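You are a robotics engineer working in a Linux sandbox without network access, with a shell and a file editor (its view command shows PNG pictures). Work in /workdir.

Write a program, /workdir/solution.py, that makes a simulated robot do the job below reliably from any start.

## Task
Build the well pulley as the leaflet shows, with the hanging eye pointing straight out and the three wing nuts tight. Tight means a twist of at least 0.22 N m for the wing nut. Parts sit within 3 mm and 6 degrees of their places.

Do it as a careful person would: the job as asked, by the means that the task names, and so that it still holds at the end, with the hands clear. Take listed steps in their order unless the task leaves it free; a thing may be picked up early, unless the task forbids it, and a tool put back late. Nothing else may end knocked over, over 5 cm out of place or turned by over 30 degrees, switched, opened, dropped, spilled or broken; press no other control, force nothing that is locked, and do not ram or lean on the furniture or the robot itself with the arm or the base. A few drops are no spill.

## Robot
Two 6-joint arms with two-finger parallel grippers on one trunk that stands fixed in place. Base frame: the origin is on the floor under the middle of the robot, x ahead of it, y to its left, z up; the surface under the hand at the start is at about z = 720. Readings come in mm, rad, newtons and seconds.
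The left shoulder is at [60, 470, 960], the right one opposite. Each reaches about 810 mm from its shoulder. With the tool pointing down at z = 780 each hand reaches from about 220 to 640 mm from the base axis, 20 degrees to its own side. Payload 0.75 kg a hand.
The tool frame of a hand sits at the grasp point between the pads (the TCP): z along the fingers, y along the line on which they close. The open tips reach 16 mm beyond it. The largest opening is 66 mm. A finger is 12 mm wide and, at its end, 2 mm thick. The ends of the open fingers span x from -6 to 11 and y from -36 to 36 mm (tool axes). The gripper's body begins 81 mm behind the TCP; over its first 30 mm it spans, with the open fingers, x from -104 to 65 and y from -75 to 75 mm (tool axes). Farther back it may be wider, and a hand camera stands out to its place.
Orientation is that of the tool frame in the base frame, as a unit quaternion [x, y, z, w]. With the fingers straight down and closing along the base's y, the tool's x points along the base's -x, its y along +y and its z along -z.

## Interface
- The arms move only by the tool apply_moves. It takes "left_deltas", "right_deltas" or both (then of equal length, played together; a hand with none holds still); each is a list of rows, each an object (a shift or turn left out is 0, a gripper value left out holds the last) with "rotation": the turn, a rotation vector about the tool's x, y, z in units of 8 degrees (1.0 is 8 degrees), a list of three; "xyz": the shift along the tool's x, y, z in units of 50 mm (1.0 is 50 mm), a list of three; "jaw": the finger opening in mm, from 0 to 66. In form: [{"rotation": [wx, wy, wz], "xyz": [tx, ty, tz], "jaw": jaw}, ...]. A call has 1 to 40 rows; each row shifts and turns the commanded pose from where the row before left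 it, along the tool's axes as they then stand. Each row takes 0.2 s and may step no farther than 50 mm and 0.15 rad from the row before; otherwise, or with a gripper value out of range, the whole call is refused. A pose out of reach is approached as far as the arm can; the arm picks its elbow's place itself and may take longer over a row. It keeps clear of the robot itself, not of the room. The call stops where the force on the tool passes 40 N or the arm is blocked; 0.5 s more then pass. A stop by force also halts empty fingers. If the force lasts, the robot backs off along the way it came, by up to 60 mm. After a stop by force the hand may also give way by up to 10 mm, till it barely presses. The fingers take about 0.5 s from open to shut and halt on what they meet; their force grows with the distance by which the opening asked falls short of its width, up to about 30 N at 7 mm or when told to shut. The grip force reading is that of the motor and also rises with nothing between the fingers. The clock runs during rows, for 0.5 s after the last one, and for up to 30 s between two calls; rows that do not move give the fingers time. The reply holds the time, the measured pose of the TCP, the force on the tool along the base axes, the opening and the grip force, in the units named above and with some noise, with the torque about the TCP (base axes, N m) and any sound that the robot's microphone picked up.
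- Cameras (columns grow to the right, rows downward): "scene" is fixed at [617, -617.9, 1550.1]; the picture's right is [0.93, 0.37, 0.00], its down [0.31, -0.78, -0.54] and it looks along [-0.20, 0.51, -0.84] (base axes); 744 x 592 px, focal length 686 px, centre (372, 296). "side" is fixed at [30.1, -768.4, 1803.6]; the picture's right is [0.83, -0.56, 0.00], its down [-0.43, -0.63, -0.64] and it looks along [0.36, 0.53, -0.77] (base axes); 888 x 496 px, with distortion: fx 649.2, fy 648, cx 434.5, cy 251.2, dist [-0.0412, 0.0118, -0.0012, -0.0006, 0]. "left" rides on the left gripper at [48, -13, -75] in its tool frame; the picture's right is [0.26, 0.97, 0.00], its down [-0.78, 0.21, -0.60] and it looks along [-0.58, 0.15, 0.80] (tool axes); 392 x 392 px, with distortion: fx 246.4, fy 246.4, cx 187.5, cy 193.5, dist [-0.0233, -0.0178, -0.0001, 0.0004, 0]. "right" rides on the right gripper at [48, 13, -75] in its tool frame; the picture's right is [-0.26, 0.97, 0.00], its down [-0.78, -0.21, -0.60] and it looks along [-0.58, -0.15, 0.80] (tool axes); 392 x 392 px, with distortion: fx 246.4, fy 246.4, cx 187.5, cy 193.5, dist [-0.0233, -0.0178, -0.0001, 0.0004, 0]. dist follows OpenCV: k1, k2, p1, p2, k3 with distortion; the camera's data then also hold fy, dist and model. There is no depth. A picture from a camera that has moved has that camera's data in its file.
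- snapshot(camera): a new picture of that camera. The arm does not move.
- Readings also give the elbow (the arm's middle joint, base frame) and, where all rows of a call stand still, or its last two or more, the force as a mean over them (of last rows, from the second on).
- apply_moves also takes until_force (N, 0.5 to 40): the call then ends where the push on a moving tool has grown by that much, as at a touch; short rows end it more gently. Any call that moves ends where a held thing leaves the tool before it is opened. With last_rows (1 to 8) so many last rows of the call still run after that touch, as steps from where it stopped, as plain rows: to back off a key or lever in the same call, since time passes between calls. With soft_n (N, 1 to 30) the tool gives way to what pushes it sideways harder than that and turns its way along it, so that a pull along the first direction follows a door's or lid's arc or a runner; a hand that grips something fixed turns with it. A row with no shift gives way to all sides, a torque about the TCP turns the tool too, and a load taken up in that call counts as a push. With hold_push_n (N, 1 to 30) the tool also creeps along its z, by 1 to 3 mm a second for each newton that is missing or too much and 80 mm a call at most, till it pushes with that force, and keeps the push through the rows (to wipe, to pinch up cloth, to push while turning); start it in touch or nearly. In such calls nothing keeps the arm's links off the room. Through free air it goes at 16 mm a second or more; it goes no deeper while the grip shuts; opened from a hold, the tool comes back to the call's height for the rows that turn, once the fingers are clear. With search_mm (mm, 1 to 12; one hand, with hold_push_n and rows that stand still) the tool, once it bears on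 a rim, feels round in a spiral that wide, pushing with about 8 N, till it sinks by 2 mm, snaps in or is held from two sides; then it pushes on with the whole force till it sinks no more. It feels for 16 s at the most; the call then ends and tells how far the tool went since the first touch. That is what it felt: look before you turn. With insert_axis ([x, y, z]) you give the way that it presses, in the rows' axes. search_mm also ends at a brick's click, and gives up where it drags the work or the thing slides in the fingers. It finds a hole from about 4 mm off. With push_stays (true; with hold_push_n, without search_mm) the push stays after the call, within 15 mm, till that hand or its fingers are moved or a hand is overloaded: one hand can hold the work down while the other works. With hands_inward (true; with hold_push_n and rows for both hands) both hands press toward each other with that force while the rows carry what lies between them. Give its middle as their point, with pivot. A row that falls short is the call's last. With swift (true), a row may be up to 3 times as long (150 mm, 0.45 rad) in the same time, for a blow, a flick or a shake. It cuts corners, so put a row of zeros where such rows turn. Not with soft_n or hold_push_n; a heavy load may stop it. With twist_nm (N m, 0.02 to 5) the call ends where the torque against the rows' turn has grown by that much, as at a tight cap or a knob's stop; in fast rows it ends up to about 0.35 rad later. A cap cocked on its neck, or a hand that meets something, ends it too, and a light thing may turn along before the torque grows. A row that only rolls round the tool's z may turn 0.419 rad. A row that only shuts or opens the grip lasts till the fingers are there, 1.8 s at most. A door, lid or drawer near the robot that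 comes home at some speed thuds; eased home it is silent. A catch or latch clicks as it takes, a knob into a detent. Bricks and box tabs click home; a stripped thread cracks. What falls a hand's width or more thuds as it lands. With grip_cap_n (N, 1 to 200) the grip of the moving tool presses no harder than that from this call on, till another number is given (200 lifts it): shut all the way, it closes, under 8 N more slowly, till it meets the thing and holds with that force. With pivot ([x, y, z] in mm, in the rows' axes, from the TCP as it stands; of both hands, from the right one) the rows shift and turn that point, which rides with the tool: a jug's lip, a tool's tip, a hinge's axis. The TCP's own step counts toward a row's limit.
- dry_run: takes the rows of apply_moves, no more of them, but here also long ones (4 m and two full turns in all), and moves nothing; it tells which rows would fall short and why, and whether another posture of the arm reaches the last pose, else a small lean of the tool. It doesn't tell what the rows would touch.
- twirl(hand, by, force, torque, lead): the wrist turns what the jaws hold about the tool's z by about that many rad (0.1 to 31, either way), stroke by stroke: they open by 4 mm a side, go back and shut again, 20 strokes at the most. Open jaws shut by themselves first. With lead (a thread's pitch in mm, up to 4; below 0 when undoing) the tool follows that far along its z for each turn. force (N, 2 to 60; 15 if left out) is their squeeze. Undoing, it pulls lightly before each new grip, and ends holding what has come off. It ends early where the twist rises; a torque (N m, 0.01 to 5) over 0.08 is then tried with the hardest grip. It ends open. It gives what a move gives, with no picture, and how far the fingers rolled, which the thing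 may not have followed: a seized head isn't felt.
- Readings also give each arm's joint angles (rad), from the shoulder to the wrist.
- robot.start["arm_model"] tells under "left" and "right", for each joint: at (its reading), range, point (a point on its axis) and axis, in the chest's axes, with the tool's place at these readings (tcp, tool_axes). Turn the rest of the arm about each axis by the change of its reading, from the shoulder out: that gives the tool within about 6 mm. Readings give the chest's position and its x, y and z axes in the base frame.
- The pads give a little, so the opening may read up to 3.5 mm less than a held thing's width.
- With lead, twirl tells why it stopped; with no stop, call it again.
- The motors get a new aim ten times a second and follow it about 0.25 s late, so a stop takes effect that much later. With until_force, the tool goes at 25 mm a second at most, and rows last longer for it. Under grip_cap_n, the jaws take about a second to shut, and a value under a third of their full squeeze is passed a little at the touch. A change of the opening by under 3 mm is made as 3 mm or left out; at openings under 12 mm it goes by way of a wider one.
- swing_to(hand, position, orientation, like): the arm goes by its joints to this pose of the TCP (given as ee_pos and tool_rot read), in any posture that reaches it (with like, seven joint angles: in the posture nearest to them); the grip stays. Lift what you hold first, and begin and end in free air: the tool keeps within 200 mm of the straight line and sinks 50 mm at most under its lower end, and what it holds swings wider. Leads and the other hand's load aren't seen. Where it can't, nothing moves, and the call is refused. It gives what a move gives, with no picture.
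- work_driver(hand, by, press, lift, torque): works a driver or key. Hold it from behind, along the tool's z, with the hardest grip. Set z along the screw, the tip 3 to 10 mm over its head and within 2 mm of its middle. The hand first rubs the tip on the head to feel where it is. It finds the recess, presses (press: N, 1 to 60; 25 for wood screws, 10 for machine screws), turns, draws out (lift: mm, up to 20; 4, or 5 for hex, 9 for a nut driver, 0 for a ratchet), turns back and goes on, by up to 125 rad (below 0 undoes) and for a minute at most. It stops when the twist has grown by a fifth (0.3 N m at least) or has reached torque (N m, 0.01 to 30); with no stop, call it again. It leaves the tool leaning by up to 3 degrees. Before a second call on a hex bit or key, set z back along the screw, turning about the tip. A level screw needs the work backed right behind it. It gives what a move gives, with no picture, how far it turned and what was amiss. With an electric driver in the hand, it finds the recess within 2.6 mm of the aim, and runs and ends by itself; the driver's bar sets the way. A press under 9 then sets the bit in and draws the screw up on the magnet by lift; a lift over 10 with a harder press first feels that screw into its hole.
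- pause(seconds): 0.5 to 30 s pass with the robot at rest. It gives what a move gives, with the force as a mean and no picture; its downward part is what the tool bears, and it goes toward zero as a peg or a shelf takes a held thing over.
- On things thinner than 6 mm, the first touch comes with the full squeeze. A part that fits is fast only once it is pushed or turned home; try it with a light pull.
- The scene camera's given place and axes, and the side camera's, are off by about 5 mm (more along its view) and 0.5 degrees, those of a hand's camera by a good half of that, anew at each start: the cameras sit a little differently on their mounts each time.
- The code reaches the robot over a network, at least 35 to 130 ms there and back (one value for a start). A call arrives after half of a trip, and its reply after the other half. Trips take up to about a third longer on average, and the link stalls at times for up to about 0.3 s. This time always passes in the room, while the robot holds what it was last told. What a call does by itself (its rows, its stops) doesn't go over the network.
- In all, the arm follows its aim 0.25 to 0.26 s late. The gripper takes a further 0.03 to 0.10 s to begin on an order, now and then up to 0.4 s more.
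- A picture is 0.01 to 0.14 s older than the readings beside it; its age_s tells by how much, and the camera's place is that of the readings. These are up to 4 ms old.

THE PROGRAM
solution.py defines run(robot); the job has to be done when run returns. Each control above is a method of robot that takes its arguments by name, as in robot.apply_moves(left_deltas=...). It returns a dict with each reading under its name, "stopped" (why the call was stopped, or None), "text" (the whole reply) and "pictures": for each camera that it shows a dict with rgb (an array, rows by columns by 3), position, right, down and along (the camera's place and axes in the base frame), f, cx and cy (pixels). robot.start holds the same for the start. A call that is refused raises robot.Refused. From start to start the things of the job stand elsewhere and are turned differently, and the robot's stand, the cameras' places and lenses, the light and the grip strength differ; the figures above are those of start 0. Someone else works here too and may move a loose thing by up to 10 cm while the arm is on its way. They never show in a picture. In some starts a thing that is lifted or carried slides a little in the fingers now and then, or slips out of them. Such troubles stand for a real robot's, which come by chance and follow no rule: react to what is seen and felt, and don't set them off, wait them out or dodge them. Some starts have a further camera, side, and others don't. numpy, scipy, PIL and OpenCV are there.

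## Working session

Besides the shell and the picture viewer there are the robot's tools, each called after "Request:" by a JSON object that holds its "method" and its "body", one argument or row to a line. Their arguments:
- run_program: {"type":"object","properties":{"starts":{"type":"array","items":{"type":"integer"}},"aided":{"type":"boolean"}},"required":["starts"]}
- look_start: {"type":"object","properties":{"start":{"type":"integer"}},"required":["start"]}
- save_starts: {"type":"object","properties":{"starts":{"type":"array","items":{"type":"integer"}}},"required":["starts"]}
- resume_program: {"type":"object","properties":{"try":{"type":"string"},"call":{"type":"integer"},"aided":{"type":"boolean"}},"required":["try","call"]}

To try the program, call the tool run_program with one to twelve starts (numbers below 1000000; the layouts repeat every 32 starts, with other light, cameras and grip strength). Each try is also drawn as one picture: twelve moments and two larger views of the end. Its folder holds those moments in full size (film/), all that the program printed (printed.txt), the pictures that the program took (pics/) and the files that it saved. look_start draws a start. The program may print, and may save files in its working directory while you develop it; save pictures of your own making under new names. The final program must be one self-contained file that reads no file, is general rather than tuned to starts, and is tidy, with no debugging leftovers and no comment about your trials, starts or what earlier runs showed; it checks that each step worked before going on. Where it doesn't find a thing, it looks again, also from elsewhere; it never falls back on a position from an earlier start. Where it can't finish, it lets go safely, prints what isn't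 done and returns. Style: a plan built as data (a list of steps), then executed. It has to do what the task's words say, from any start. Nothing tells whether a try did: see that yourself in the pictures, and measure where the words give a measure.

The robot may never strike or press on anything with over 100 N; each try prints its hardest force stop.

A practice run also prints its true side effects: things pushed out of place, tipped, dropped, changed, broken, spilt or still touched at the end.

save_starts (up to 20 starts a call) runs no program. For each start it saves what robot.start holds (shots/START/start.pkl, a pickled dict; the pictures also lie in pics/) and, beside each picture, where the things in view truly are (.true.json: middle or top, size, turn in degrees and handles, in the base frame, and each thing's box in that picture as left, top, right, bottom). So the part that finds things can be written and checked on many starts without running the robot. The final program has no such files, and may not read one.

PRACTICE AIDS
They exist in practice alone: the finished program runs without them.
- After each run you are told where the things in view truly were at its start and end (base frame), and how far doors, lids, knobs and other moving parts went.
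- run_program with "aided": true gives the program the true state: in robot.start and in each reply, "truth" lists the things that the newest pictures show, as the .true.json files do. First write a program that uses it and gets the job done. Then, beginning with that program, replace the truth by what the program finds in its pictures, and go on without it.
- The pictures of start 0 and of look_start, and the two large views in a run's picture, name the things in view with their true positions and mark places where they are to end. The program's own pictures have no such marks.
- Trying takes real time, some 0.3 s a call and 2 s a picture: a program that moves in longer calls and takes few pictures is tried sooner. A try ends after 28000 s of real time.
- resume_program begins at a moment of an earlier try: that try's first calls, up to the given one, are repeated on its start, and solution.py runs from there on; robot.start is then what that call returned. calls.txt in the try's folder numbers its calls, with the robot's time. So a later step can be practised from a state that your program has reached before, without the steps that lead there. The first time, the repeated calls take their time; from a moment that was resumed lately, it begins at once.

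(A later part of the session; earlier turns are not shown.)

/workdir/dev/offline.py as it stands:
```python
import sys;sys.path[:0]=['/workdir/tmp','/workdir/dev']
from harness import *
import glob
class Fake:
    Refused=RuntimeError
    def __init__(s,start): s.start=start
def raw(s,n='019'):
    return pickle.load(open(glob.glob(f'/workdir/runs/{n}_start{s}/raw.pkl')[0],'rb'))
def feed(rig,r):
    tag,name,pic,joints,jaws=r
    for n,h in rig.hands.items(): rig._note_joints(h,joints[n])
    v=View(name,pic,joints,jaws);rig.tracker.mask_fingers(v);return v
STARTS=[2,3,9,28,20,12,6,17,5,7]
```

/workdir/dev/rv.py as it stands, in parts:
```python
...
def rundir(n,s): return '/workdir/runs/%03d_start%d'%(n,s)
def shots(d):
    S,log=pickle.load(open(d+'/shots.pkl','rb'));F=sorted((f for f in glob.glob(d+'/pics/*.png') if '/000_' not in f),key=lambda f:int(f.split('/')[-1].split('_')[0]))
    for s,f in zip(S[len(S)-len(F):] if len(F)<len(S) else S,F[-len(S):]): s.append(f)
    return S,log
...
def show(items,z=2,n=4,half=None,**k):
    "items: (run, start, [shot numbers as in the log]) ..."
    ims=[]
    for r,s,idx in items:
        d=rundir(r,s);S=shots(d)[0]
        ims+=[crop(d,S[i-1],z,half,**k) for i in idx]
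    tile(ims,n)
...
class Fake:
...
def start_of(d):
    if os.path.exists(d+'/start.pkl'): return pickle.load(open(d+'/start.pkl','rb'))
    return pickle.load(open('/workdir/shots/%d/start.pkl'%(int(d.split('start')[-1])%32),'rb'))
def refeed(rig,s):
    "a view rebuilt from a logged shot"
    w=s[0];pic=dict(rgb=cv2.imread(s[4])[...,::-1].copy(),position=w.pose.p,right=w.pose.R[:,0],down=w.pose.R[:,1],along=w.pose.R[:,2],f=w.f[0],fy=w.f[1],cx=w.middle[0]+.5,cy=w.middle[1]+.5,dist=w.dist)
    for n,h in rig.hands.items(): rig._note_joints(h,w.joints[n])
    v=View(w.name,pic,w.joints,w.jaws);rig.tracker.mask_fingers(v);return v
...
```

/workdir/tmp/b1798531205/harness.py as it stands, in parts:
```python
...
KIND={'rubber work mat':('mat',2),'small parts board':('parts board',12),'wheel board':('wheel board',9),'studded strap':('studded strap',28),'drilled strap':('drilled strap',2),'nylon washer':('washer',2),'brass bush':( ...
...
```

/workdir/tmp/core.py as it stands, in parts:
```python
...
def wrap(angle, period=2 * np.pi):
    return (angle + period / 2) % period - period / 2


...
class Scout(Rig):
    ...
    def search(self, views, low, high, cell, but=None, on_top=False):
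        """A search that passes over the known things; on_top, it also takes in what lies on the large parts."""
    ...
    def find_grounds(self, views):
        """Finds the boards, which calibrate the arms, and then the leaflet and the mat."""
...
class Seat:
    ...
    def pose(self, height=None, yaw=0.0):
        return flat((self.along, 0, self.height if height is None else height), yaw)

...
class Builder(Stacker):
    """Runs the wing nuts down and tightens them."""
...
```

```bash
cd /workdir/dev; cat f1.py | head -20; ls ../shots/20 ../shots/20/pics | head; python3 -c "
from offline import *
R=raw(2);print(type(R),len(R),[type(x) for x in R][:4],len(R[0]))"
```

```text
import sys;sys.path[:0]=['/workdir/dev']
from offline import *
def tru(start,kind): return [t for t in start['truth'] if t['name'] in KIND and KIND[t['name']][0]==kind]
def grounds(rig,V,start,say=False):
    S=Search(V,(260,-520),(680,520),4,margin=60);out='';T=rig.tracker
    for kind,tint,size,inside in (('parts board','wood',(180,210),lambda x,y:y<-50),('wheel board','wood',(220,210),lambda x,y:y>50)):
        sc,p,yaw=S.rectangles(tint,size,np.arange(-130,-49,4)*DEG,inside)
        T.put(rig.all(kind)[0],flat(p+Z*TABLE,yaw),(20,20,.1,.001,.001,.1))
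    T.update(V,rough=True)
    p,sc=find_leaflet(V);T.put(rig.all('leaflet')[0],p,np.zeros(6));leaf=[(SHAPES['leaflet'],p)]
    S=Search(V,(260,-250),(680,250),4,margin=60);S.cover(*leaf[0])
    s2,p,yaw=S.rectangles('rubber',(270,160),np.arange(-130,-49,3)*DEG,lambda x,y:(x>350)&(abs(y)<200));mat=rig.all('mat')[0]
    T.put(mat,flat(p+Z*TABLE,yaw),(8,8,.1,.001,.001,.05))
    for n in ('right','left'): T.update([v for v in V if v.name==n],[mat]);out+=' s%.2f'%mat.support
    for v in V: T.aim(v)
    p,sc=find_leaflet(V);T.put(rig.all('leaflet')[0],p,np.zeros(6))
    for kind in KINDS[:3]:
        th=rig.all(kind)[0];out+=''.join(' | %s %.1f s%.2f'%((th.pose.p-t['centre'])[:2],th.pose.yaw/DEG-t['yaw'],th.support) for t in tru(start,kind))
    out+=' leaf %.2f %s %.1f'%(sc,p.out(Y*100.5)[:2],p.yaw/DEG)
    if say: print(out.replace('array',''))
../shots/20:
pics
start.pkl

../shots/20/pics:
000_left.json
000_left.png
000_left.true.json
000_right.json
000_right.png
<class 'tuple'> 3 [<class 'dict'>, <class 'list'>, <class 'list'>] 24
```

```bash
cd /workdir/dev; cat > q5.py <<'E'
from offline import *
from rv import rundir,shots,refeed,start_of
def rep(s,rig,views,st):
    try:
        rig.find_grounds(views);out=''
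        for th in rig.tracker.things[:3]:
            out+=''.join(' | %s %.1f s%.2f'%((th.pose.p-t['centre'])[:2],wrap(th.pose.yaw/DEG-t['yaw'],180),th.support) for t in st.get('truth',[]) if KIND.get(t['name'],[0])[0]==th.kind)
        print(s,out or [t.pose.p.round() for t in rig.tracker.things[:3]])
    except Trouble as e: print(s,e,rig.mat.support,rig.parts_board.support,rig.wheel_board.support)
for s in STARTS:
    st,R,_=raw(s);rig=Builder(Fake(st));rep(s,rig,[feed(rig,r) for r in R[:12]],st)
for s in (20,21,4,12,3):
    d=rundir(21,s);S,L=shots(d);st=start_of(d);st['truth']=next(x['truth'] for n,k,kw,x in L if 'truth' in x);rig=Builder(Fake(st));rep(s,rig,[refeed(rig,x) for x in S[:12]],st)
E
timeout 550 python3 q5.py
```

```text
2  | [-2.5 -3.5] -0.8 s0.88 | [-6.3 -3. ] -0.8 s0.87 | [ 0.7 -3.2] -0.6 s0.95
3  | [-3.3  0.9] -0.3 s0.98 | [-3.6 -0.3] 0.1 s0.89 | [-3.4  0.2] -0.1 s0.95
9  | [ 0.5 -1.1] -0.3 s0.91 | [-0.2 -1.6] -0.1 s0.92 | [ 1.6 -0.9] -0.6 s1.00
28  | [-0.7  2.8] 0.6 s0.85 | [-0.2  2.6] 0.2 s0.90 | [-2.9  3.8] -0.1 s0.91
20  | [ 3.7 -4.6] -0.6 s0.77 | [ 0.4 -5.2] -0.2 s0.96 | [ 6.1 -3.7] -0.8 s0.95
12  | [-1.9  5.1] 0.5 s0.82 | [-0.4  5.8] 0.3 s0.87 | [-4.3  4.9] 0.6 s0.85
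6  | [ 0.2 -5.5] -0.9 s0.77 | [-2.  -4.8] -0.6 s0.95 | [ 3.7 -4.4] -0.7 s0.93
17  | [ 3.4 -3.7] -0.1 s0.80 | [ 2.9 -3.9] -0.1 s0.89 | [ 4.3 -3.3] -0.3 s0.91
5  | [8.6 7. ] 0.5 s0.94 | [11.2  5.9] 0.7 s0.90 | [6.2 6.3] 0.5 s0.96
7  | [ 1.6 -1.5] 0.4 s0.75 | [1.7 0. ] -0.0 s0.94 | [ 0.8 -0.9] 0.4 s0.97
20  | [ 2.2 -5.7] -0.7 s0.75 | [-1.1 -5.7] -0.3 s0.96 | [ 5.3 -4.7] -0.9 s0.95
21  | [-4.9  0.8] -0.0 s0.94 | [-5.8  1.1] -0.1 s0.92 | [-5.  1.] 0.5 s0.86
4  | [ 4.8 -1.4] -0.4 s0.92 | [ 3.4 -1.7] -0.1 s0.94 | [ 5.2 -2.6] 0.0 s0.94
12  | [-2.   3.5] 0.5 s0.83 | [-0.3  3.6] 0.3 s0.92 | [-4.4  3.5] 0.6 s0.84
3  | [-3.5 -0.7] -0.5 s0.94 | [-4.5 -0.4] -0.1 s0.96 | [-3.3 -0.9] -0.2 s0.96
```

```bash
cd /workdir; (nohup bash -c 'for i in $(seq 1 400); do echo $(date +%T) $(free -m | awk "NR==2{print \$3}") $(ps -eo rss,comm | awk "/python/{printf \"%d \", \$1/1024}"); sleep 20; done' > tmp/mem.log 2>&1 &) ; cat solution.py
```

```text
import sys; sys.path.insert(0,'/workdir/tmp/b1798531205')
from harness import *
def run(robot): dev_run(robot)
```

Request:
{"method": "run_program", "body": {
  "starts": [53,68,35,44,52,34,38,49],
  "aided": true
}}

```text
start 53: the program ran to its end; ended at 3606 s after 1466 calls; force stops 0; side effects: none; picture: runs/023_start53/film.png
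truly, at the start (base frame, mm): studded strap middle [465.0, -25.0, 753.0], turned -90.0 degrees; nylon washer middle [410.0, -290.0, 739.0], turned -90.0 degrees; nylon washer middle [410.0, -348.0, 739.0], turned -90.0 degrees; brass bush middle [504.0, -192.0, 733.0], turned 145.0 degrees; pulley wheel middle [426.0, 184.0, 742.0], turned 115.0 degrees; spacer sleeve middle [418.0, -208.0, 747.0], turned 124.0 degrees; hanging eye middle [480.0, -319.0, 745.0], turned -90.0 degrees; drilled strap middle [430.0, 329.0, 739.0], turned 0.0 degrees; wing nut middle [343.0, -232.0, 739.0], turned -90.0 degrees; wing nut middle [370.0, -356.0, 735.0], turned 85.0 degrees; wing nut middle [462.0, -401.0, 726.0], turned 44.0 degrees; rubber work mat middle [465.0, -25.0, 722.0], turned -90.0 degrees; small parts board middle [415.0, -290.0, 732.0], turned -90.0 degrees; wheel board middle [430.0, 259.0, 729.0], turned -90.0 degrees; leaflet middle [650.0, -10.0, 853.0], turned -90.0 degrees; blue t-shirt middle [463.0, -656.0, 765.0], its own corners (two of the hem, then the upper outer ends) [[563.0, -700.0, 722.0], [530.0, -681.0, 721.0], [560.0, -616.0, 750.0], [560.0, -631.0, 724.0]], the middle of its top edge [405.0, -634.0, 798.0], 12% lying open
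truly, at the end (base frame, mm): studded strap middle [401.0, -62.0, 753.0], turned -93.0 degrees; nylon washer middle [367.0, -76.0, 727.0], turned -90.0 degrees; nylon washer middle [401.0, -62.0, 731.0], turned -106.0 degrees; brass bush middle [401.0, -62.0, 746.0], turned 180.0 degrees; pulley wheel middle [401.0, -63.0, 746.0], turned 44.0 degrees; spacer sleeve middle [418.0, -208.0, 747.0], turned 124.0 degrees; hanging eye middle [480.0, -320.0, 745.0], turned -90.0 degrees; drilled strap middle [430.0, 329.0, 739.0], turned 0.0 degrees; wing nut middle [343.0, -232.0, 739.0], turned -90.0 degrees; wing nut middle [370.0, -356.0, 735.0], turned 85.0 degrees; wing nut middle [462.0, -401.0, 726.0], turned 44.0 degrees; small parts board middle [415.0, -290.0, 732.0], turned -90.0 degrees; wheel board middle [430.0, 259.0, 729.0], turned -90.0 degrees; blue t-shirt middle [463.0, -656.0, 765.0], its own corners (two of the hem, then the upper outer ends) [[563.0, -700.0, 722.0], [530.0, -681.0, 721.0], [560.0, -616.0, 750.0], [560.0, -631.0, 724.0]], the middle of its top edge [405.0, -634.0, 798.0], 12% lying open; low wooden stool middle [613.0, 600.0, 790.0], turned -93.0 degrees
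calls 1466 cpu 322 ['234:the left hand did not get there: stopped in row 8 (left hand): the hel', '490:the washer is not seen on its seat', '658:the washer is nowhere to be seen', '818:the washer is nowhere to be seen', '1009:the washer is nowhere to be seen', '1158:the washer is nowhere to be seen', '1312:the washer is nowhere to be seen', '1464:the washer is nowhere to be seen', 'Not done: put the second washer on the middle stud; put the '] {}

start 68: the program ran to its end; ended at 2958 s after 1122 calls; force stops 0; side effects: none; picture: runs/023_start68/film.png
truly, at the start (base frame, mm): studded strap middle [554.0, -31.0, 753.0], turned -90.0 degrees; nylon washer middle [510.0, -290.0, 739.0], turned -90.0 degrees; nylon washer middle [510.0, -348.0, 739.0], turned -90.0 degrees; brass bush middle [399.0, -178.0, 728.0], turned 25.0 degrees; pulley wheel middle [531.0, 213.0, 742.0], turned -90.0 degrees; spacer sleeve middle [595.0, -250.0, 747.0], turned -110.0 degrees; hanging eye middle [580.0, -319.0, 745.0], turned -90.0 degrees; drilled strap middle [531.0, 328.0, 739.0], turned 0.0 degrees; wing nut middle [454.0, -219.0, 735.0], turned -163.0 degrees; wing nut middle [443.0, -290.0, 739.0], turned -90.0 degrees; wing nut middle [443.0, -348.0, 739.0], turned -90.0 degrees; small parts board middle [515.0, -290.0, 732.0], turned -90.0 degrees; rubber work mat middle [554.0, -31.0, 722.0], turned -90.0 degrees; wheel board middle [531.0, 258.0, 729.0], turned -90.0 degrees; blue t-shirt middle [564.0, -656.0, 765.0], its own corners (two of the hem, then the upper outer ends) [[663.0, -700.0, 722.0], [630.0, -681.0, 721.0], [660.0, -616.0, 750.0], [661.0, -631.0, 724.0]], the middle of its top edge [505.0, -634.0, 798.0], 12%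 lying open; leaflet middle [750.0, -10.0, 853.0], turned -90.0 degrees
truly, at the end (base frame, mm): studded strap middle [424.0, -100.0, 748.0], turned -94.0 degrees; nylon washer middle [424.0, -100.0, 726.0], turned -49.0 degrees; nylon washer middle [391.0, -105.0, 733.0], turned -72.0 degrees; brass bush middle [424.0, -100.0, 741.0], turned 117.0 degrees; pulley wheel middle [424.0, -100.0, 741.0], turned -154.0 degrees; spacer sleeve middle [595.0, -250.0, 747.0], turned -110.0 degrees; hanging eye middle [580.0, -319.0, 744.0], turned -90.0 degrees; drilled strap middle [531.0, 328.0, 739.0], turned 0.0 degrees; wing nut middle [454.0, -219.0, 735.0], turned -163.0 degrees; wing nut middle [443.0, -290.0, 739.0], turned -90.0 degrees; wing nut middle [443.0, -348.0, 739.0], turned -90.0 degrees; small parts board middle [515.0, -290.0, 732.0], turned -90.0 degrees; wheel board middle [530.0, 258.0, 729.0], turned -90.0 degrees; blue t-shirt middle [564.0, -656.0, 765.0], its own corners (two of the hem, then the upper outer ends) [[663.0, -700.0, 722.0], [630.0, -681.0, 721.0], [660.0, -616.0, 750.0], [661.0, -631.0, 724.0]], the middle of its top edge [505.0, -634.0, 798.0], 12% lying open
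calls 1122 cpu 496 ['382:the washer is not seen on its seat', '515:the studded strap is nowhere to be seen', '632:the studded strap is nowhere to be seen', '759:the studded strap is nowhere to be seen', '875:the studded strap is nowhere to be seen', '981:the studded strap is nowhere to be seen', '1121:the studded strap is nowhere to be seen', 'Not done: put the second washer on the middle stud; put the '] {}

start 35: the program ran to its end; ended at 1738 s after 1091 calls; force stops 0; side effects: none; picture: runs/023_start35/film.png
truly, at the start (base frame, mm): studded strap middle [422.0, -42.0, 753.0], turned -90.0 degrees; nylon washer middle [410.0, -290.0, 739.0], turned -90.0 degrees; nylon washer middle [410.0, -348.0, 739.0], turned -90.0 degrees; brass bush middle [311.0, -229.0, 742.0], turned -142.0 degrees; pulley wheel middle [428.0, 240.0, 742.0], turned 96.0 degrees; spacer sleeve middle [356.0, -245.0, 747.0], turned -4.0 degrees; hanging eye middle [480.0, -319.0, 745.0], turned -90.0 degrees; drilled strap middle [397.0, 351.0, 739.0], turned 3.0 degrees; wing nut middle [537.0, -236.0, 726.0], turned 99.0 degrees; wing nut middle [343.0, -290.0, 739.0], turned -90.0 degrees; wing nut middle [343.0, -348.0, 739.0], turned -90.0 degrees; small parts board middle [415.0, -290.0, 732.0], turned -90.0 degrees; rubber work mat middle [422.0, -42.0, 722.0], turned -90.0 degrees; wheel board middle [401.0, 281.0, 729.0], turned -87.0 degrees; leaflet middle [650.0, -10.0, 853.0], turned -90.0 degrees; blue t-shirt middle [463.0, -656.0, 765.0], its own corners (two of the hem, then the upper outer ends) [[563.0, -700.0, 722.0], [530.0, -681.0, 721.0], [560.0, -616.0, 750.0], [560.0, -631.0, 724.0]], the middle of its top edge [405.0, -634.0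, 798.0], 12% lying open
truly, at the end (base frame, mm): studded strap middle [429.0, -43.0, 753.0], turned -107.0 degrees; nylon washer middle [429.0, -42.0, 731.0], turned -18.0 degrees; nylon washer middle [429.0, -42.0, 762.0], turned -23.0 degrees; brass bush middle [429.0, -43.0, 746.0], turned -69.0 degrees; pulley wheel middle [429.0, -43.0, 746.0], turned 111.0 degrees; spacer sleeve middle [451.0, 28.0, 747.0], turned 68.0 degrees; hanging eye middle [400.0, -140.0, 747.0], turned -107.0 degrees; drilled strap middle [429.0, -43.0, 766.0], turned 73.0 degrees; wing nut middle [451.0, 28.0, 778.0], turned -22.0 degrees; wing nut middle [429.0, -43.0, 778.0], turned -26.0 degrees; wing nut middle [407.0, -113.0, 778.0], turned -14.0 degrees; small parts board middle [413.0, -290.0, 732.0], turned -90.0 degrees; wheel board middle [401.0, 281.0, 729.0], turned -87.0 degrees; blue t-shirt middle [463.0, -656.0, 765.0], its own corners (two of the hem, then the upper outer ends) [[563.0, -700.0, 722.0], [530.0, -681.0, 721.0], [560.0, -616.0, 750.0], [560.0, -631.0, 724.0]], the middle of its top edge [405.0, -634.0, 798.0], 12% lying open; low wooden stool middle [613.0, 600.0, 790.0], turned -93.0 degrees
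calls 1091 cpu 94 ['997:the nut took only 0.29 N m'] {75.0: 0.46, 0: 0.44, -75.0: 0.45}

start 44: the program ran to its end; ended at 1142 s after 601 calls; force stops 0; side effects: none; picture: runs/023_start44/film.png
truly, at the start (base frame, mm): studded strap middle [515.0, 75.0, 753.0], turned -90.0 degrees; nylon washer middle [460.0, -190.0, 739.0], turned -90.0 degrees; nylon washer middle [460.0, -248.0, 739.0], turned -90.0 degrees; brass bush middle [510.0, -79.0, 728.0], turned 3.0 degrees; pulley wheel middle [486.0, 244.0, 741.0], turned -78.0 degrees; spacer sleeve middle [340.0, -211.0, 728.0], turned -94.0 degrees; hanging eye middle [530.0, -219.0, 745.0], turned -90.0 degrees; drilled strap middle [465.0, 430.0, 739.0], turned 0.0 degrees; wing nut middle [415.0, -128.0, 735.0], turned -64.0 degrees; wing nut middle [524.0, -285.0, 728.0], turned 148.0 degrees; wing nut middle [393.0, -248.0, 739.0], turned -90.0 degrees; rubber work mat middle [515.0, 75.0, 722.0], turned -90.0 degrees; leaflet middle [700.0, 90.0, 853.0], turned -90.0 degrees; wheel board middle [465.0, 360.0, 729.0], turned -90.0 degrees; small parts board middle [465.0, -190.0, 732.0], turned -90.0 degrees
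truly, at the end (base frame, mm): studded strap middle [458.0, 32.0, 753.0], turned -91.0 degrees; nylon washer middle [459.0, 32.0, 762.0], turned -35.0 degrees; nylon washer middle [458.0, 32.0, 731.0], turned -13.0 degrees; brass bush middle [458.0, 32.0, 746.0], turned -13.0 degrees; pulley wheel middle [459.0, 31.0, 746.0], turned -46.0 degrees; spacer sleeve middle [577.0, -28.0, 743.0], turned -92.0 degrees; hanging eye middle [531.0, -219.0, 744.0], turned -90.0 degrees; drilled strap middle [465.0, 430.0, 739.0], turned 0.0 degrees; wing nut middle [415.0, -127.0, 735.0], turned -65.0 degrees; wing nut middle [524.0, -285.0, 728.0], turned 147.0 degrees; wing nut middle [393.0, -247.0, 739.0], turned -90.0 degrees; wheel board middle [465.0, 360.0, 729.0], turned -90.0 degrees; blue t-shirt middle [513.0, -556.0, 765.0], its own corners (two of the hem, then the upper outer ends) [[613.0, -600.0, 722.0], [580.0, -581.0, 721.0], [610.0, -516.0, 750.0], [610.0, -531.0, 724.0]], the middle of its top edge [455.0, -534.0, 798.0], 12% lying open; small parts board middle [466.0, -190.0, 732.0], turned -90.0 degrees
calls 601 cpu 82 ['492:the hand cannot bring the sleeve to its stud as it holds it', '546:no grip takes the sleeve to its stud', '558:no grip takes the sleeve to its stud', '568:no grip takes the sleeve to its stud', '578:no grip takes the sleeve to its stud', '588:no grip takes the sleeve to its stud', '597:no grip takes the sleeve to its stud', 'Not done: put the sleeve on one end stud; put the eye on the'] {}

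start 52: the program ran to its end; ended at 1726 s after 992 calls; force stops 0; side effects: none; picture: runs/023_start52/film.png
truly, at the start (base frame, mm): studded strap middle [439.0, 141.0, 753.0], turned -15.0 degrees; nylon washer middle [417.0, -241.0, 739.0], turned -86.0 degrees; nylon washer middle [421.0, -299.0, 739.0], turned -86.0 degrees; brass bush middle [475.0, -199.0, 742.0], turned -165.0 degrees; pulley wheel middle [424.0, 281.0, 742.0], turned -85.0 degrees; spacer sleeve middle [294.0, -242.0, 728.0], turned 92.0 degrees; hanging eye middle [489.0, -265.0, 745.0], turned -86.0 degrees; drilled strap middle [415.0, 395.0, 739.0], turned 5.0 degrees; wing nut middle [330.0, -151.0, 728.0], turned 58.0 degrees; wing nut middle [456.0, -349.0, 728.0], turned -90.0 degrees; wing nut middle [358.0, -318.0, 735.0], turned 57.0 degrees; small parts board middle [422.0, -240.0, 732.0], turned -86.0 degrees; rubber work mat middle [465.0, 25.0, 722.0], turned -90.0 degrees; leaflet middle [650.0, 40.0, 853.0], turned -90.0 degrees; blue t-shirt middle [463.0, -606.0, 765.0], its own corners (two of the hem, then the upper outer ends) [[563.0, -650.0, 722.0], [530.0, -631.0, 721.0], [560.0, -566.0, 750.0], [560.0, -581.0, 724.0]], the middle of its top edge [405.0, -584.0, 798.0], 12% lying open; wheel board middle [421.0, 326.0, 729.0], turned -85.0 degrees
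truly, at the end (base frame, mm): studded strap middle [413.0, -25.0, 753.0], turned -92.0 degrees; nylon washer middle [414.0, -25.0, 731.0], turned 32.0 degrees; nylon washer middle [413.0, -26.0, 762.0], turned 28.0 degrees; pulley wheel middle [414.0, -25.0, 746.0], turned -79.0 degrees; spacer sleeve middle [416.0, 49.0, 746.0], turned -110.0 degrees; hanging eye middle [409.0, -127.0, 747.0], turned -93.0 degrees; drilled strap middle [414.0, -25.0, 766.0], turned 88.0 degrees; wing nut middle [410.0, -99.0, 778.0], turned 22.0 degrees; wing nut middle [468.0, -338.0, 728.0], turned -133.0 degrees; wing nut middle [413.0, -25.0, 778.0], turned 171.0 degrees; wheel board middle [421.0, 326.0, 729.0], turned -85.0 degrees; blue t-shirt middle [463.0, -606.0, 765.0], its own corners (two of the hem, then the upper outer ends) [[563.0, -650.0, 722.0], [530.0, -631.0, 721.0], [560.0, -566.0, 750.0], [560.0, -581.0, 724.0]], the middle of its top edge [405.0, -584.0, 798.0], 12% lying open; small parts board middle [422.0, -241.0, 732.0], turned -86.0 degrees
calls 992 cpu 118 ['714:no grip takes the nut to its stud', '910:no grip takes the nut to its stud', '921:no grip takes the nut to its stud', '932:no grip takes the nut to its stud', '963:the fingers shut to 0.0 mm on the nut', '972:no grip takes the nut to its stud', '981:no grip takes the nut to its stud', '990:no grip takes the nut to its stud', 'Not done: tighten a wing nut over the sleeve; check the pull'] {75.0: 0.45, 0: 0.44}

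start 34: the program ran to its end; ended at 2506 s after 1040 calls; force stops 0; side effects: low seat was pushed out of place; picture: runs/023_start34/film.png
truly, at the start (base frame, mm): studded strap middle [565.0, -25.0, 753.0], turned -90.0 degrees; nylon washer middle [510.0, -290.0, 739.0], turned -90.0 degrees; nylon washer middle [510.0, -348.0, 739.0], turned -90.0 degrees; brass bush middle [635.0, -219.0, 728.0], turned -91.0 degrees; pulley wheel middle [536.0, 215.0, 742.0], turned -161.0 degrees; spacer sleeve middle [638.0, -265.0, 728.0], turned -93.0 degrees; hanging eye middle [594.0, -400.0, 733.0], turned 176.0 degrees; drilled strap middle [493.0, 327.0, 739.0], turned 10.0 degrees; wing nut middle [407.0, -227.0, 730.0], turned -85.0 degrees; wing nut middle [609.0, -320.0, 735.0], turned -105.0 degrees; wing nut middle [489.0, -401.0, 726.0], turned -17.0 degrees; small parts board middle [515.0, -290.0, 732.0], turned -90.0 degrees; rubber work mat middle [565.0, -25.0, 722.0], turned -90.0 degrees
truly, at the end (base frame, mm): studded strap middle [491.0, -49.0, 753.0], turned -96.0 degrees; nylon washer middle [514.0, -30.0, 731.0], turned -32.0 degrees; nylon washer middle [491.0, -49.0, 731.0], turned -37.0 degrees; brass bush middle [491.0, -49.0, 746.0], turned -39.0 degrees; pulley wheel middle [491.0, -49.0, 746.0], turned -128.0 degrees; spacer sleeve middle [638.0, -265.0, 728.0], turned -93.0 degrees; hanging eye middle [593.0, -400.0, 733.0], turned 176.0 degrees; drilled strap middle [493.0, 327.0, 739.0], turned 10.0 degrees; wing nut middle [406.0, -228.0, 730.0], turned -88.0 degrees; wing nut middle [608.0, -320.0, 735.0], turned -105.0 degrees; wing nut middle [489.0, -401.0, 726.0], turned -17.0 degrees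; small parts board middle [514.0, -291.0, 732.0], turned -90.0 degrees; wheel board middle [505.0, 258.0, 729.0], turned -80.0 degrees; blue t-shirt middle [563.0, -656.0, 765.0], its own corners (two of the hem, then the upper outer ends) [[663.0, -700.0, 722.0], [630.0, -681.0, 721.0], [660.0, -616.0, 750.0], [660.0, -631.0, 724.0]], the middle of its top edge [505.0, -634.0, 798.0], 12% lying open
calls 1040 cpu 195 ['435:the washer is not seen on its seat', '489:no grip takes the washer to its stud', '629:no grip takes the washer to its stud', '788:the washer is nowhere to be seen', '912:the washer is nowhere to be seen', '995:no grip takes the washer to its stud', '1037:no grip takes the washer to its stud', 'Not done: put the second washer on the middle stud; put the '] {}

start 38: the program ran to its end; ended at 1408 s after 841 calls; force stops 0; side effects: none; picture: runs/023_start38/film.png
truly, at the start (base frame, mm): studded strap middle [441.0, -82.0, 753.0], turned -90.0 degrees; nylon washer middle [392.0, -344.0, 739.0], turned -87.0 degrees; nylon washer middle [395.0, -402.0, 739.0], turned -87.0 degrees; brass bush middle [529.0, -293.0, 733.0], turned -158.0 degrees; pulley wheel middle [422.0, 135.0, 742.0], turned 76.0 degrees; spacer sleeve middle [344.0, -236.0, 728.0], turned -177.0 degrees; hanging eye middle [498.0, -430.0, 733.0], turned 29.0 degrees; drilled strap middle [429.0, 288.0, 739.0], turned -5.0 degrees; wing nut middle [303.0, -250.0, 728.0], turned -84.0 degrees; wing nut middle [325.0, -348.0, 739.0], turned -87.0 degrees; wing nut middle [329.0, -405.0, 739.0], turned -87.0 degrees; small parts board middle [397.0, -344.0, 732.0], turned -87.0 degrees; rubber work mat middle [441.0, -82.0, 722.0], turned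 -90.0 degrees; blue t-shirt middle [464.0, -706.0, 765.0], its own corners (two of the hem, then the upper outer ends) [[563.0, -750.0, 722.0], [530.0, -731.0, 721.0], [560.0, -666.0, 750.0], [561.0, -681.0, 724.0]], the middle of its top edge [405.0, -684.0, 798.0], 12% lying open; wheel board middle [423.0, 217.0, 729.0], turned -95.0 degrees; leaflet middle [650.0, -60.0, 853.0], turned -90.0 degrees
truly, at the end (base frame, mm): studded strap middle [447.0, -86.0, 753.0], turned -93.0 degrees; nylon washer middle [447.0, -86.0, 762.0], turned -1.0 degrees; nylon washer middle [447.0, -86.0, 731.0], turned 40.0 degrees; pulley wheel middle [447.0, -85.0, 746.0], turned 15.0 degrees; spacer sleeve middle [450.0, -11.0, 746.0], turned 88.0 degrees; hanging eye middle [442.0, -187.0, 747.0], turned -93.0 degrees; drilled strap middle [446.0, -86.0, 766.0], turned 87.0 degrees; wing nut middle [303.0, -250.0, 728.0], turned -84.0 degrees; wing nut middle [447.0, -86.0, 778.0], turned -24.0 degrees; wing nut middle [443.0, -160.0, 778.0], turned 1.0 degrees; small parts board middle [397.0, -344.0, 732.0], turned -87.0 degrees; wheel board middle [423.0, 217.0, 729.0], turned -95.0 degrees; low wooden stool middle [613.0, 550.0, 790.0], turned -93.0 degrees; blue t-shirt middle [464.0, -706.0, 765.0], its own corners (two of the hem, then the upper outer ends) [[563.0, -750.0, 722.0], [530.0, -731.0, 721.0], [560.0, -666.0, 750.0], [561.0, -681.0, 724.0]], the middle of its top edge [405.0, -684.0, 798.0], 12% lying open
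calls 841 cpu 102 ['785:no grip takes the nut to its stud', '794:no grip takes the nut to its stud', '803:no grip takes the nut to its stud', '812:no grip takes the nut to its stud', '821:no grip takes the nut to its stud', '830:no grip takes the nut to its stud', '839:no grip takes the nut to its stud', 'Not done: tighten a wing nut over the sleeve; check the pull'] {75.0: 0.46, 0: 0.46}

start 49: the program ran to its end; ended at 3600 s after 1418 calls; force stops 0; side effects: none; picture: runs/023_start49/film.png
truly, at the start (base frame, mm): studded strap middle [547.0, -39.0, 753.0], turned -83.0 degrees; nylon washer middle [510.0, -290.0, 739.0], turned -90.0 degrees; nylon washer middle [510.0, -348.0, 739.0], turned -90.0 degrees; brass bush middle [411.0, -306.0, 742.0], turned -90.0 degrees; pulley wheel middle [516.0, 246.0, 742.0], turned -91.0 degrees; spacer sleeve middle [398.0, -183.0, 728.0], turned -150.0 degrees; hanging eye middle [631.0, -351.0, 736.0], turned -118.0 degrees; drilled strap middle [519.0, 361.0, 739.0], turned -1.0 degrees; wing nut middle [555.0, -231.0, 735.0], turned 166.0 degrees; wing nut middle [443.0, -290.0, 739.0], turned -90.0 degrees; wing nut middle [460.0, -348.0, 735.0], turned -54.0 degrees; small parts board middle [515.0, -290.0, 732.0], turned -90.0 degrees; rubber work mat middle [547.0, -39.0, 722.0], turned -83.0 degrees; wheel board middle [517.0, 291.0, 729.0], turned -91.0 degrees; leaflet middle [750.0, -10.0, 853.0], turned -90.0 degrees
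truly, at the end (base frame, mm): studded strap middle [470.0, -31.0, 753.0], turned -71.0 degrees; nylon washer middle [470.0, -31.0, 731.0], turned -10.0 degrees; nylon washer middle [470.0, -31.0, 762.0], turned -11.0 degrees; brass bush middle [470.0, -31.0, 746.0], turned -139.0 degrees; pulley wheel middle [470.0, -32.0, 746.0], turned 89.0 degrees; spacer sleeve middle [358.0, -89.0, 728.0], turned 171.0 degrees; hanging eye middle [631.0, -351.0, 736.0], turned -118.0 degrees; drilled strap middle [519.0, 361.0, 739.0], turned -1.0 degrees; wing nut middle [555.0, -231.0, 735.0], turned 166.0 degrees; wing nut middle [443.0, -290.0, 739.0], turned -90.0 degrees; wing nut middle [460.0, -348.0, 735.0], turned -54.0 degrees; wheel board middle [517.0, 291.0, 729.0], turned -91.0 degrees; small parts board middle [515.0, -290.0, 732.0], turned -90.0 degrees; blue t-shirt middle [563.0, -656.0, 765.0], its own corners (two of the hem, then the upper outer ends) [[663.0, -700.0, 722.0], [630.0, -681.0, 721.0], [660.0, -616.0, 750.0], [660.0, -631.0, 724.0]], the middle of its top edge [505.0, -634.0, 798.0], 12% lying open
calls 1418 cpu 528 ['254:the studded strap is not where it was seen', '258:the wheel has turned in the fingers', '331:the studded strap is not where it was seen', '450:the studded strap is not where it was seen', '535:the sleeve is not where it was seen', '680:the studded strap is nowhere to be seen', '807:the studded strap is nowhere to be seen', '958:the studded strap is nowhere to be seen', '1107:the studded strap is nowhere to be seen', '1279:the studded strap is nowhere to be seen', '1417:the studded strap is nowhere to be seen', 'Not done: put the sleeve on one end stud; put the eye on the'] {}
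```

```bash
cd /workdir; awk 'NR%25==1' tmp/mem.log | cut -c1-120; pkill -f "seq 1 400"; for s in 53 68 34; do echo == $s; grep -v "lowered left -\?0\.[0-6]" runs/023_start$s/log.txt | cut -c1-170 | awk '/Done: put the wheel/{f=1} f' | head -24; done
```

```text
08:01:37 345 18
08:09:58 2650 18 14 330 14 293 14 228 14 291 14 379 14 299 14 313 14 477
08:18:18 2677 18 14 335 14 299 15 234 14 297 14 385 14 305 14 317 15 482
08:26:39 2654 18 14 339 15 435 14 303 15 389 15 310 14 322 15 494
08:35:00 2919 18 15 343 15 445 15 357 15 393 15 314 14 503 15 501
08:43:20 2445 18 15 348 15 505 15 383 15 516 15 522
08:51:41 2104 18 15 349 15 505 15 445 15 538
09:00:02 849 18 15 520
09:08:22 295 18
09:16:43 294 18
== 53
[355|76] Done: put the wheel on the bush. t548 cpu55
[360|78]  inspect washer [ 403 -289  740] y-7 t0 s0.84 TRUE[ 410 -290  739] y-90 t0
[360|78]  plan 24 1.1s right cost 0.23 w28 tilt 0 rise 0.0
[374|82]  took w26.6 washer [ 404 -289  786] y-97 t2 s0.75 TRUE[ 411 -290  785] y-90 t1
[385|84]   lowered left 8.3 F14 [-0.5  0.7 57.3] y75 t0.3 s0.71
[392|86]   lowered left 8.5 F9 [-0.2  0.6 57.5] y75 t0.3 s0.83
[403|89]   hold moved 5.3 mm 20 deg s1.00 w26.6
[483|89]   lowered left 25.6 F-2 [ 47.2 -32.9  65.1] y75 t13.3 s1.00
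[483|89]  let go washer [371 -94 792] y-16 t13 s1.00 TRUE[376 -93 793] y5 t34 F-2 handtilt 32
[486|90]  measure True [-0.2  0.2 49.1] y75 t0.0 s0.33 TRUE[401 -62 731] y-106 t0
[490|92]  measure False [ 0. -0. 43.] y75 t0.0 s0.28 TRUE[401 -62 731] y-106 t0
[490|92] TROUBLE  the washer is not seen on its seat t708 cpu61
[490|92]  recover
[504|99]  inspect washer None
[504|99]  look_over
[527|109]  inspect washer None
[527|109]  raster 1
[564|126]  inspect washer None
[575|131]  inspect washer None
[585|136]  inspect washer None
[596|141]  inspect washer None
[608|146]  inspect washer None
[608|146]  raster 2
[645|163]  inspect washer None
== 68
[323|65] Done: put the wheel on the bush. t545 cpu52
[329|67]  inspect washer [ 513 -354  740] y-6 t0 s0.92 TRUE[ 510 -348  739] y-90 t0
[329|67]  plan 24 0.4s right cost 0.52 w28 tilt 12 rise 0.0
[344|71]  took w26.7 washer [ 513 -353  785] y-96 t1 s0.94 TRUE[ 510 -348  785] y-90 t0
[365|73]   lowered left -4.4 F5 [-0.6  0.8 44.6] y45 t0.3 s0.90
[366|74]   hold moved 5.2 mm 14 deg s0.64 w26.3
[375|74]   lowered left 52.3 F-0 [  98.8 -101.    93. ] y45 t34.0 s0.64
[375|74]  let go washer [ 404 -136  819] y-46 t34 s0.64 TRUE[ 397 -135  816] y-39 t52 F-0 handtilt 36
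[378|75]  measure True [ 0. -0. 36.] y45 t0.0 s0.00 TRUE[ 424 -100  726] y-49 t0
[382|77]  measure False [ 0.  0. 38.] y45 t0.0 s0.00 TRUE[ 424 -100  726] y-49 t0
[382|77] TROUBLE  the washer is not seen on its seat t637 cpu55
[382|77]  recover
[387|79]   refit studded strap s0.10
[398|84]  inspect studded strap None
[398|84]  look_over
[411|89]  raster 1
[448|106]  inspect studded strap None
[448|106]  raster 2
[485|123]  inspect studded strap None
[495|128]  inspect studded strap None
[505|133]  inspect studded strap None
[515|138]  inspect studded strap None
[515|138] TROUBLE  the studded strap is nowhere to be seen t1055 cpu135
[515|138]  recover
== 34
[358|79] Done: put the wheel on the bush. t626 cpu54
[364|81]  inspect washer [ 503 -294  739] y-8 t0 s0.93 TRUE[ 509 -291  739] y-90 t0
[364|81]  plan 24 0.6s right cost 0.69 w28 tilt 12 rise 0.0
[376|85]  took w26.6 washer [ 501 -296  781] y-98 t1 s0.90 TRUE[ 507 -292  781] y-89 t1
[386|87]   lowered left 5.8 F10 [-0.4  0.1 54.8] y45 t0.2 s0.95
[400|89]   lowered left 6.4 F8 [-0.5 -0.1 55.4] y45 t0.1 s0.86
[403|91]   hold moved 0.1 mm 5 deg s0.91 w26.6
[409|91]   lowered left 7.1 F6 [-0.3  0.  56.1] y45 t0.2 s0.91
[423|93]   lowered left -2.5 F4 [ 0.5 -0.9 46.5] y45 t0.5 s0.91
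[424|94]   hold moved 2.0 mm 19 deg s0.94 w26.5
[428|94]  let go washer [512 -33 766] y-47 t0 s0.94 TRUE[517 -28 764] y-26 t5 F3 handtilt 38
[431|95]  measure True [ 0.  0. 35.] y45 t0.0 s0.18 TRUE[514 -30 731] y-32 t0
[435|97]  measure False [ 0.  0. 35.] y45 t0.0 s0.34 TRUE[514 -30 731] y-32 t0
[435|97] TROUBLE  the washer is not seen on its seat t736 cpu58
[435|97]  recover
[451|104]  inspect washer None
[451|104]  look_over
[474|114]  inspect washer None
[484|119]  inspect washer None
[489|121]  inspect washer [511 -33 732] y-5 t0 s0.67 TRUE[514 -30 731] y-32 t0
[489|121]  plan 24 0.1s None
[489|121]  rearrange False
[489|121]  plan 1056 0.1s None
[489|121]  plan 24 0.1s None
```

```bash
cd /workdir; for s in 53 68 35 44 52 34 38 49; do echo == $s; python3 - <<E
import re
out=[];cur=[]
for l in open('runs/023_start$s/log.txt'):
    m=re.search(r'lowered left (\S+) F(\S+) \[(.*?)\] y\S+ t(\S+) s(\S+)',l)
    if m: cur.append('(%s F%s t%s)'%(' '.join(m[3].split()),m[2],m[4]))
    m=re.search(r'hold moved (\S+) mm (\S+) deg',l)
    if m and cur: cur.append('mv%s/%s'%(m[1],m[2]))
    m=re.search(r'let go (.*?) \[.*handtilt (\d+)',l)
    if m and cur: print(' ',m[1][:7],'ht',m[2],' '.join(cur)[:330]);cur=[]
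    if 'TROUBLE' in l and cur: print('  TR',' '.join(cur)[:330]);cur=[]
E
done
```

```text
== 53
  washer ht 0 (-0.6 0.5 54.8 F10 t0.3) (-0.5 0.2 49. F2 t0.1) (-0.2 0.5 7.3 F4 t0.3)
  bush ht 3 (-0.5 0.8 47.8 F2 t0.5) (0.2 1.2 8.1 F6 t0.4)
  wheel ht 17 (-0.1 0.5 49. F0 t0.0) (0.5 1.9 39.6 F1 t0.3) (3.8 3. 34.4 F7 t0.9) mv1.0/5 (0.6 0. 34.4 F6 t0.1) (-1.1 -0. 29.4 F1 t0.2) (1.5 0.9 9.4 F11 t0.4)
  washer ht 32 (-0.5 0.7 57.3 F14 t0.3) (-0.2 0.6 57.5 F9 t0.3) (1.1 -0.2 49.4 F1 t0.3) mv5.3/20 (47.2 -32.9 65.1 F-2 t13.3)
== 68
  washer ht 12 (-0.4 0.2 49.2 F2 t0.0) (-0. -0.1 8.5 F1 t0.1)
  bush ht 10 (-0.2 0.6 48.3 F2 t0.2) (-1.3 1.2 8. F2 t0.7)
  wheel ht 31 (1.5 -0. 49.6 F0 t0.3) (0.3 -0.2 40.3 F0 t0.3) (0.1 -0.2 29.1 F-0 t0.0) (1.9 1.2 8.5 F7 t0.5)
  washer ht 36 (-0.6 0.8 44.6 F5 t0.3) mv5.2/14 (98.8 -101. 93. F-0 t34.0)
== 35
  washer ht 1 (0.2 -0.1 48.3 F2 t0.1) (-0.1 -0.3 8.2 F2 t0.2)
  bush ht 2 (0.2 0.4 49.5 F2 t0.1) (0.9 -0.4 8.9 F6 t0.3)
  wheel ht 19 (-0. -0. 49.6 F1 t0.1) (-0.8 -0.1 39.9 F2 t0.1) (-0.9 -0.5 28.9 F-1 t0.4) (2.4 2.3 8.8 F7 t0.9)
  washer ht 1 (-0.1 -0.3 49.2 F2 t0.2) (0.2 -0.5 39.7 F3 t0.2)
  sleeve ht 13 (-0.2 0.9 49.3 F2 t0.2) (-0.9 0.7 4.5 F7 t0.3)
  eye ht 6 (-1.7 1. 48.9 F1 t0.3) (0.1 0.2 4.4 F7 t0.1)
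  drilled ht 18 (0.1 -0.2 48.7 F-0 t0.1) (1.1 0.6 40.6 F8 t0.3)
  nut ht 5 (-0.9 0.5 50.9 F8 t0.2)
  nut ht 6 (0. 0.7 51.1 F12 t0.2)
  nut ht 18 (-0.9 2.8 53.6 F8 t0.5)
== 44
  washer ht 18 (-0.1 0.8 48.7 F3 t0.1) (-0.4 0.3 7.6 F1 t0.4)
  bush ht 18 (-0.4 0.1 49.4 F2 t0.3) (0.3 -0.1 7.9 F3 t0.2)
  wheel ht 6 (-0.6 -1. 49.6 F-5 t0.2) (-0.3 -0.7 38.3 F0 t0.2) (-0. -0.2 27.2 F-0 t0.2) (1.1 1.7 8.4 F12 t0.5)
  washer ht 32 (-4.9 3.6 55.3 F11 t1.7) mv0.7/11 (-1.1 0.2 56.2 F10 t0.4) (1.2 -0.1 48.8 F2 t0.3) (-0.8 1.1 40.2 F3 t0.4)
== 52
  washer ht 1 (0.1 0.1 48.7 F2 t0.1) (0.4 -0.1 7.5 F3 t0.1)
  bush ht 2 (-0.1 0.5 48.8 F-2 t0.2) (-0.2 -0.2 7.9 F2 t0.1)
  wheel ht 18 (2.3 1.5 49. F1 t0.7) (1.1 1. 40.3 F-0 t0.2) (2. 1.6 34.6 F6 t0.7) (2.6 1.5 33.9 F7 t0.6) mv0.9/5 (-0.3 0.7 28.4 F-1 t0.1) (0.5 0.6 8.6 F5 t0.4)
  washer ht 2 (-2. 0.4 55.9 F8 t0.4) (0.5 -0.8 47.5 F1 t0.1) (0.6 -0.8 37.3 F3 t0.2)
  sleeve ht 1 (0.9 0.7 51.7 F7 t0.4) (0.8 0.4 51.7 F10 t0.3)
  eye ht 6 (-0.1 -0.1 49.3 F1 t0.2) (0. 0.1 4.3 F2 t0.2)
  drilled ht 13 (0. 0.9 48.6 F0 t0.2) (0.6 1.8 39.3 F6 t0.6)
  nut ht 1 (-0.3 -0.2 50.2 F15 t0.2)
  nut ht 1 (-0.8 -0.1 51.6 F6 t0.3)
== 34
  washer ht 13 (1.1 -0.4 48.2 F2 t0.4) (-0.5 0.6 7.7 F5 t0.2)
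  bush ht 19 (0. 0.5 47.2 F1 t0.4) (-1.2 1. 7.4 F4 t0.1)
  wheel ht 30 (-1.6 -1.2 49.6 F-1 t0.5) (0.2 0.1 39.1 F1 t0.1) (0.5 0.5 25.7 F1 t0.2) (0.9 0.6 9.8 F6 t0.3)
  washer ht 38 (-0.4 0.1 54.8 F10 t0.2) (-0.5 -0.1 55.4 F8 t0.1) mv0.1/5 (-0.3 0. 56.1 F6 t0.2) (0.5 -0.9 46.5 F4 t0.5) mv2.0/19 (1.1 0.3 39.8 F3 t0.2)
== 38
  washer ht 22 (0.7 -1.3 46.4 F-2 t0.2) (0. 0.3 8.5 F5 t0.2)
  bush ht 1 (-0.3 0.9 53.6 F7 t0.3) (1.1 -0.8 45.5 F1 t0.2) (-0.1 0.4 7.8 F3 t0.0)
  wheel ht 46 (-0.6 -0.7 48.2 F-0 t0.1) (-0. -1.4 40.2 F-0 t0.2) (3.2 2.1 35.2 F9 t0.8) mv1.1/7 (0.5 -0.1 28.2 F1 t0.2) mv1.4/7 (3.2 2.5 18.6 F7 t0.8)
  washer ht 0 (-0.2 -0.4 49.5 F3 t0.1) (-0.2 -0.3 37.6 F2 t0.1)
  sleeve ht 15 (1.2 -0.2 49.3 F-4 t0.2) (-0.1 -0.1 4.6 F2 t0.1)
  eye ht 13 (-0.4 0.1 48.3 F2 t0.2) (-0.5 0.3 4.6 F9 t0.2)
  drilled ht 37 (-1.3 0.1 47.5 F1 t0.2) (1. 1.8 39.5 F7 t0.5)
  nut ht 6 (-1.1 0.4 51.3 F12 t0.2)
  nut ht 5 (-1.3 -0.3 49.5 F6 t0.2)
== 49
  washer ht 12 (0.9 -0.4 48.5 F2 t0.0) (-0.9 0.6 7.2 F-3 t0.1)
  bush ht 14 (0.9 -0.1 49.3 F2 t0.1) (0.4 0.2 7.6 F3 t0.1)
  TR (1.8 0.9 48.9 F2 t0.6) mv0.8/6 (2. 1.2 40.5 F1 t0.7) mv1.6/23 (7.5 -4.5 38.8 F10 t2.1) mv0.2/1
  TR (0.1 -1. 48.3 F2 t0.5) mv0.6/6 (0.6 -0.3 39.1 F4 t0.4) mv1.8/19 (0.5 1.5 38.8 F13 t0.1) mv3.1/22
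  wheel ht 33 (-0.6 0.5 48.3 F1 t0.2) (-0.5 0.1 39.4 F1 t0.4) (0. -0.1 28.6 F0 t0.2) (1.1 0.1 8.6 F8 t0.1)
  washer ht 12 (0.5 0. 49.4 F1 t0.4) (0.4 -0.3 38.9 F2 t0.3)
```

```bash
cd /workdir/dev; python3 -c "
from rv import *
show([(23,53,[83,84,85,88]),(23,34,[86,87,88,93])],z=3,n=4,half=230)"
```

```text
(no output)
```

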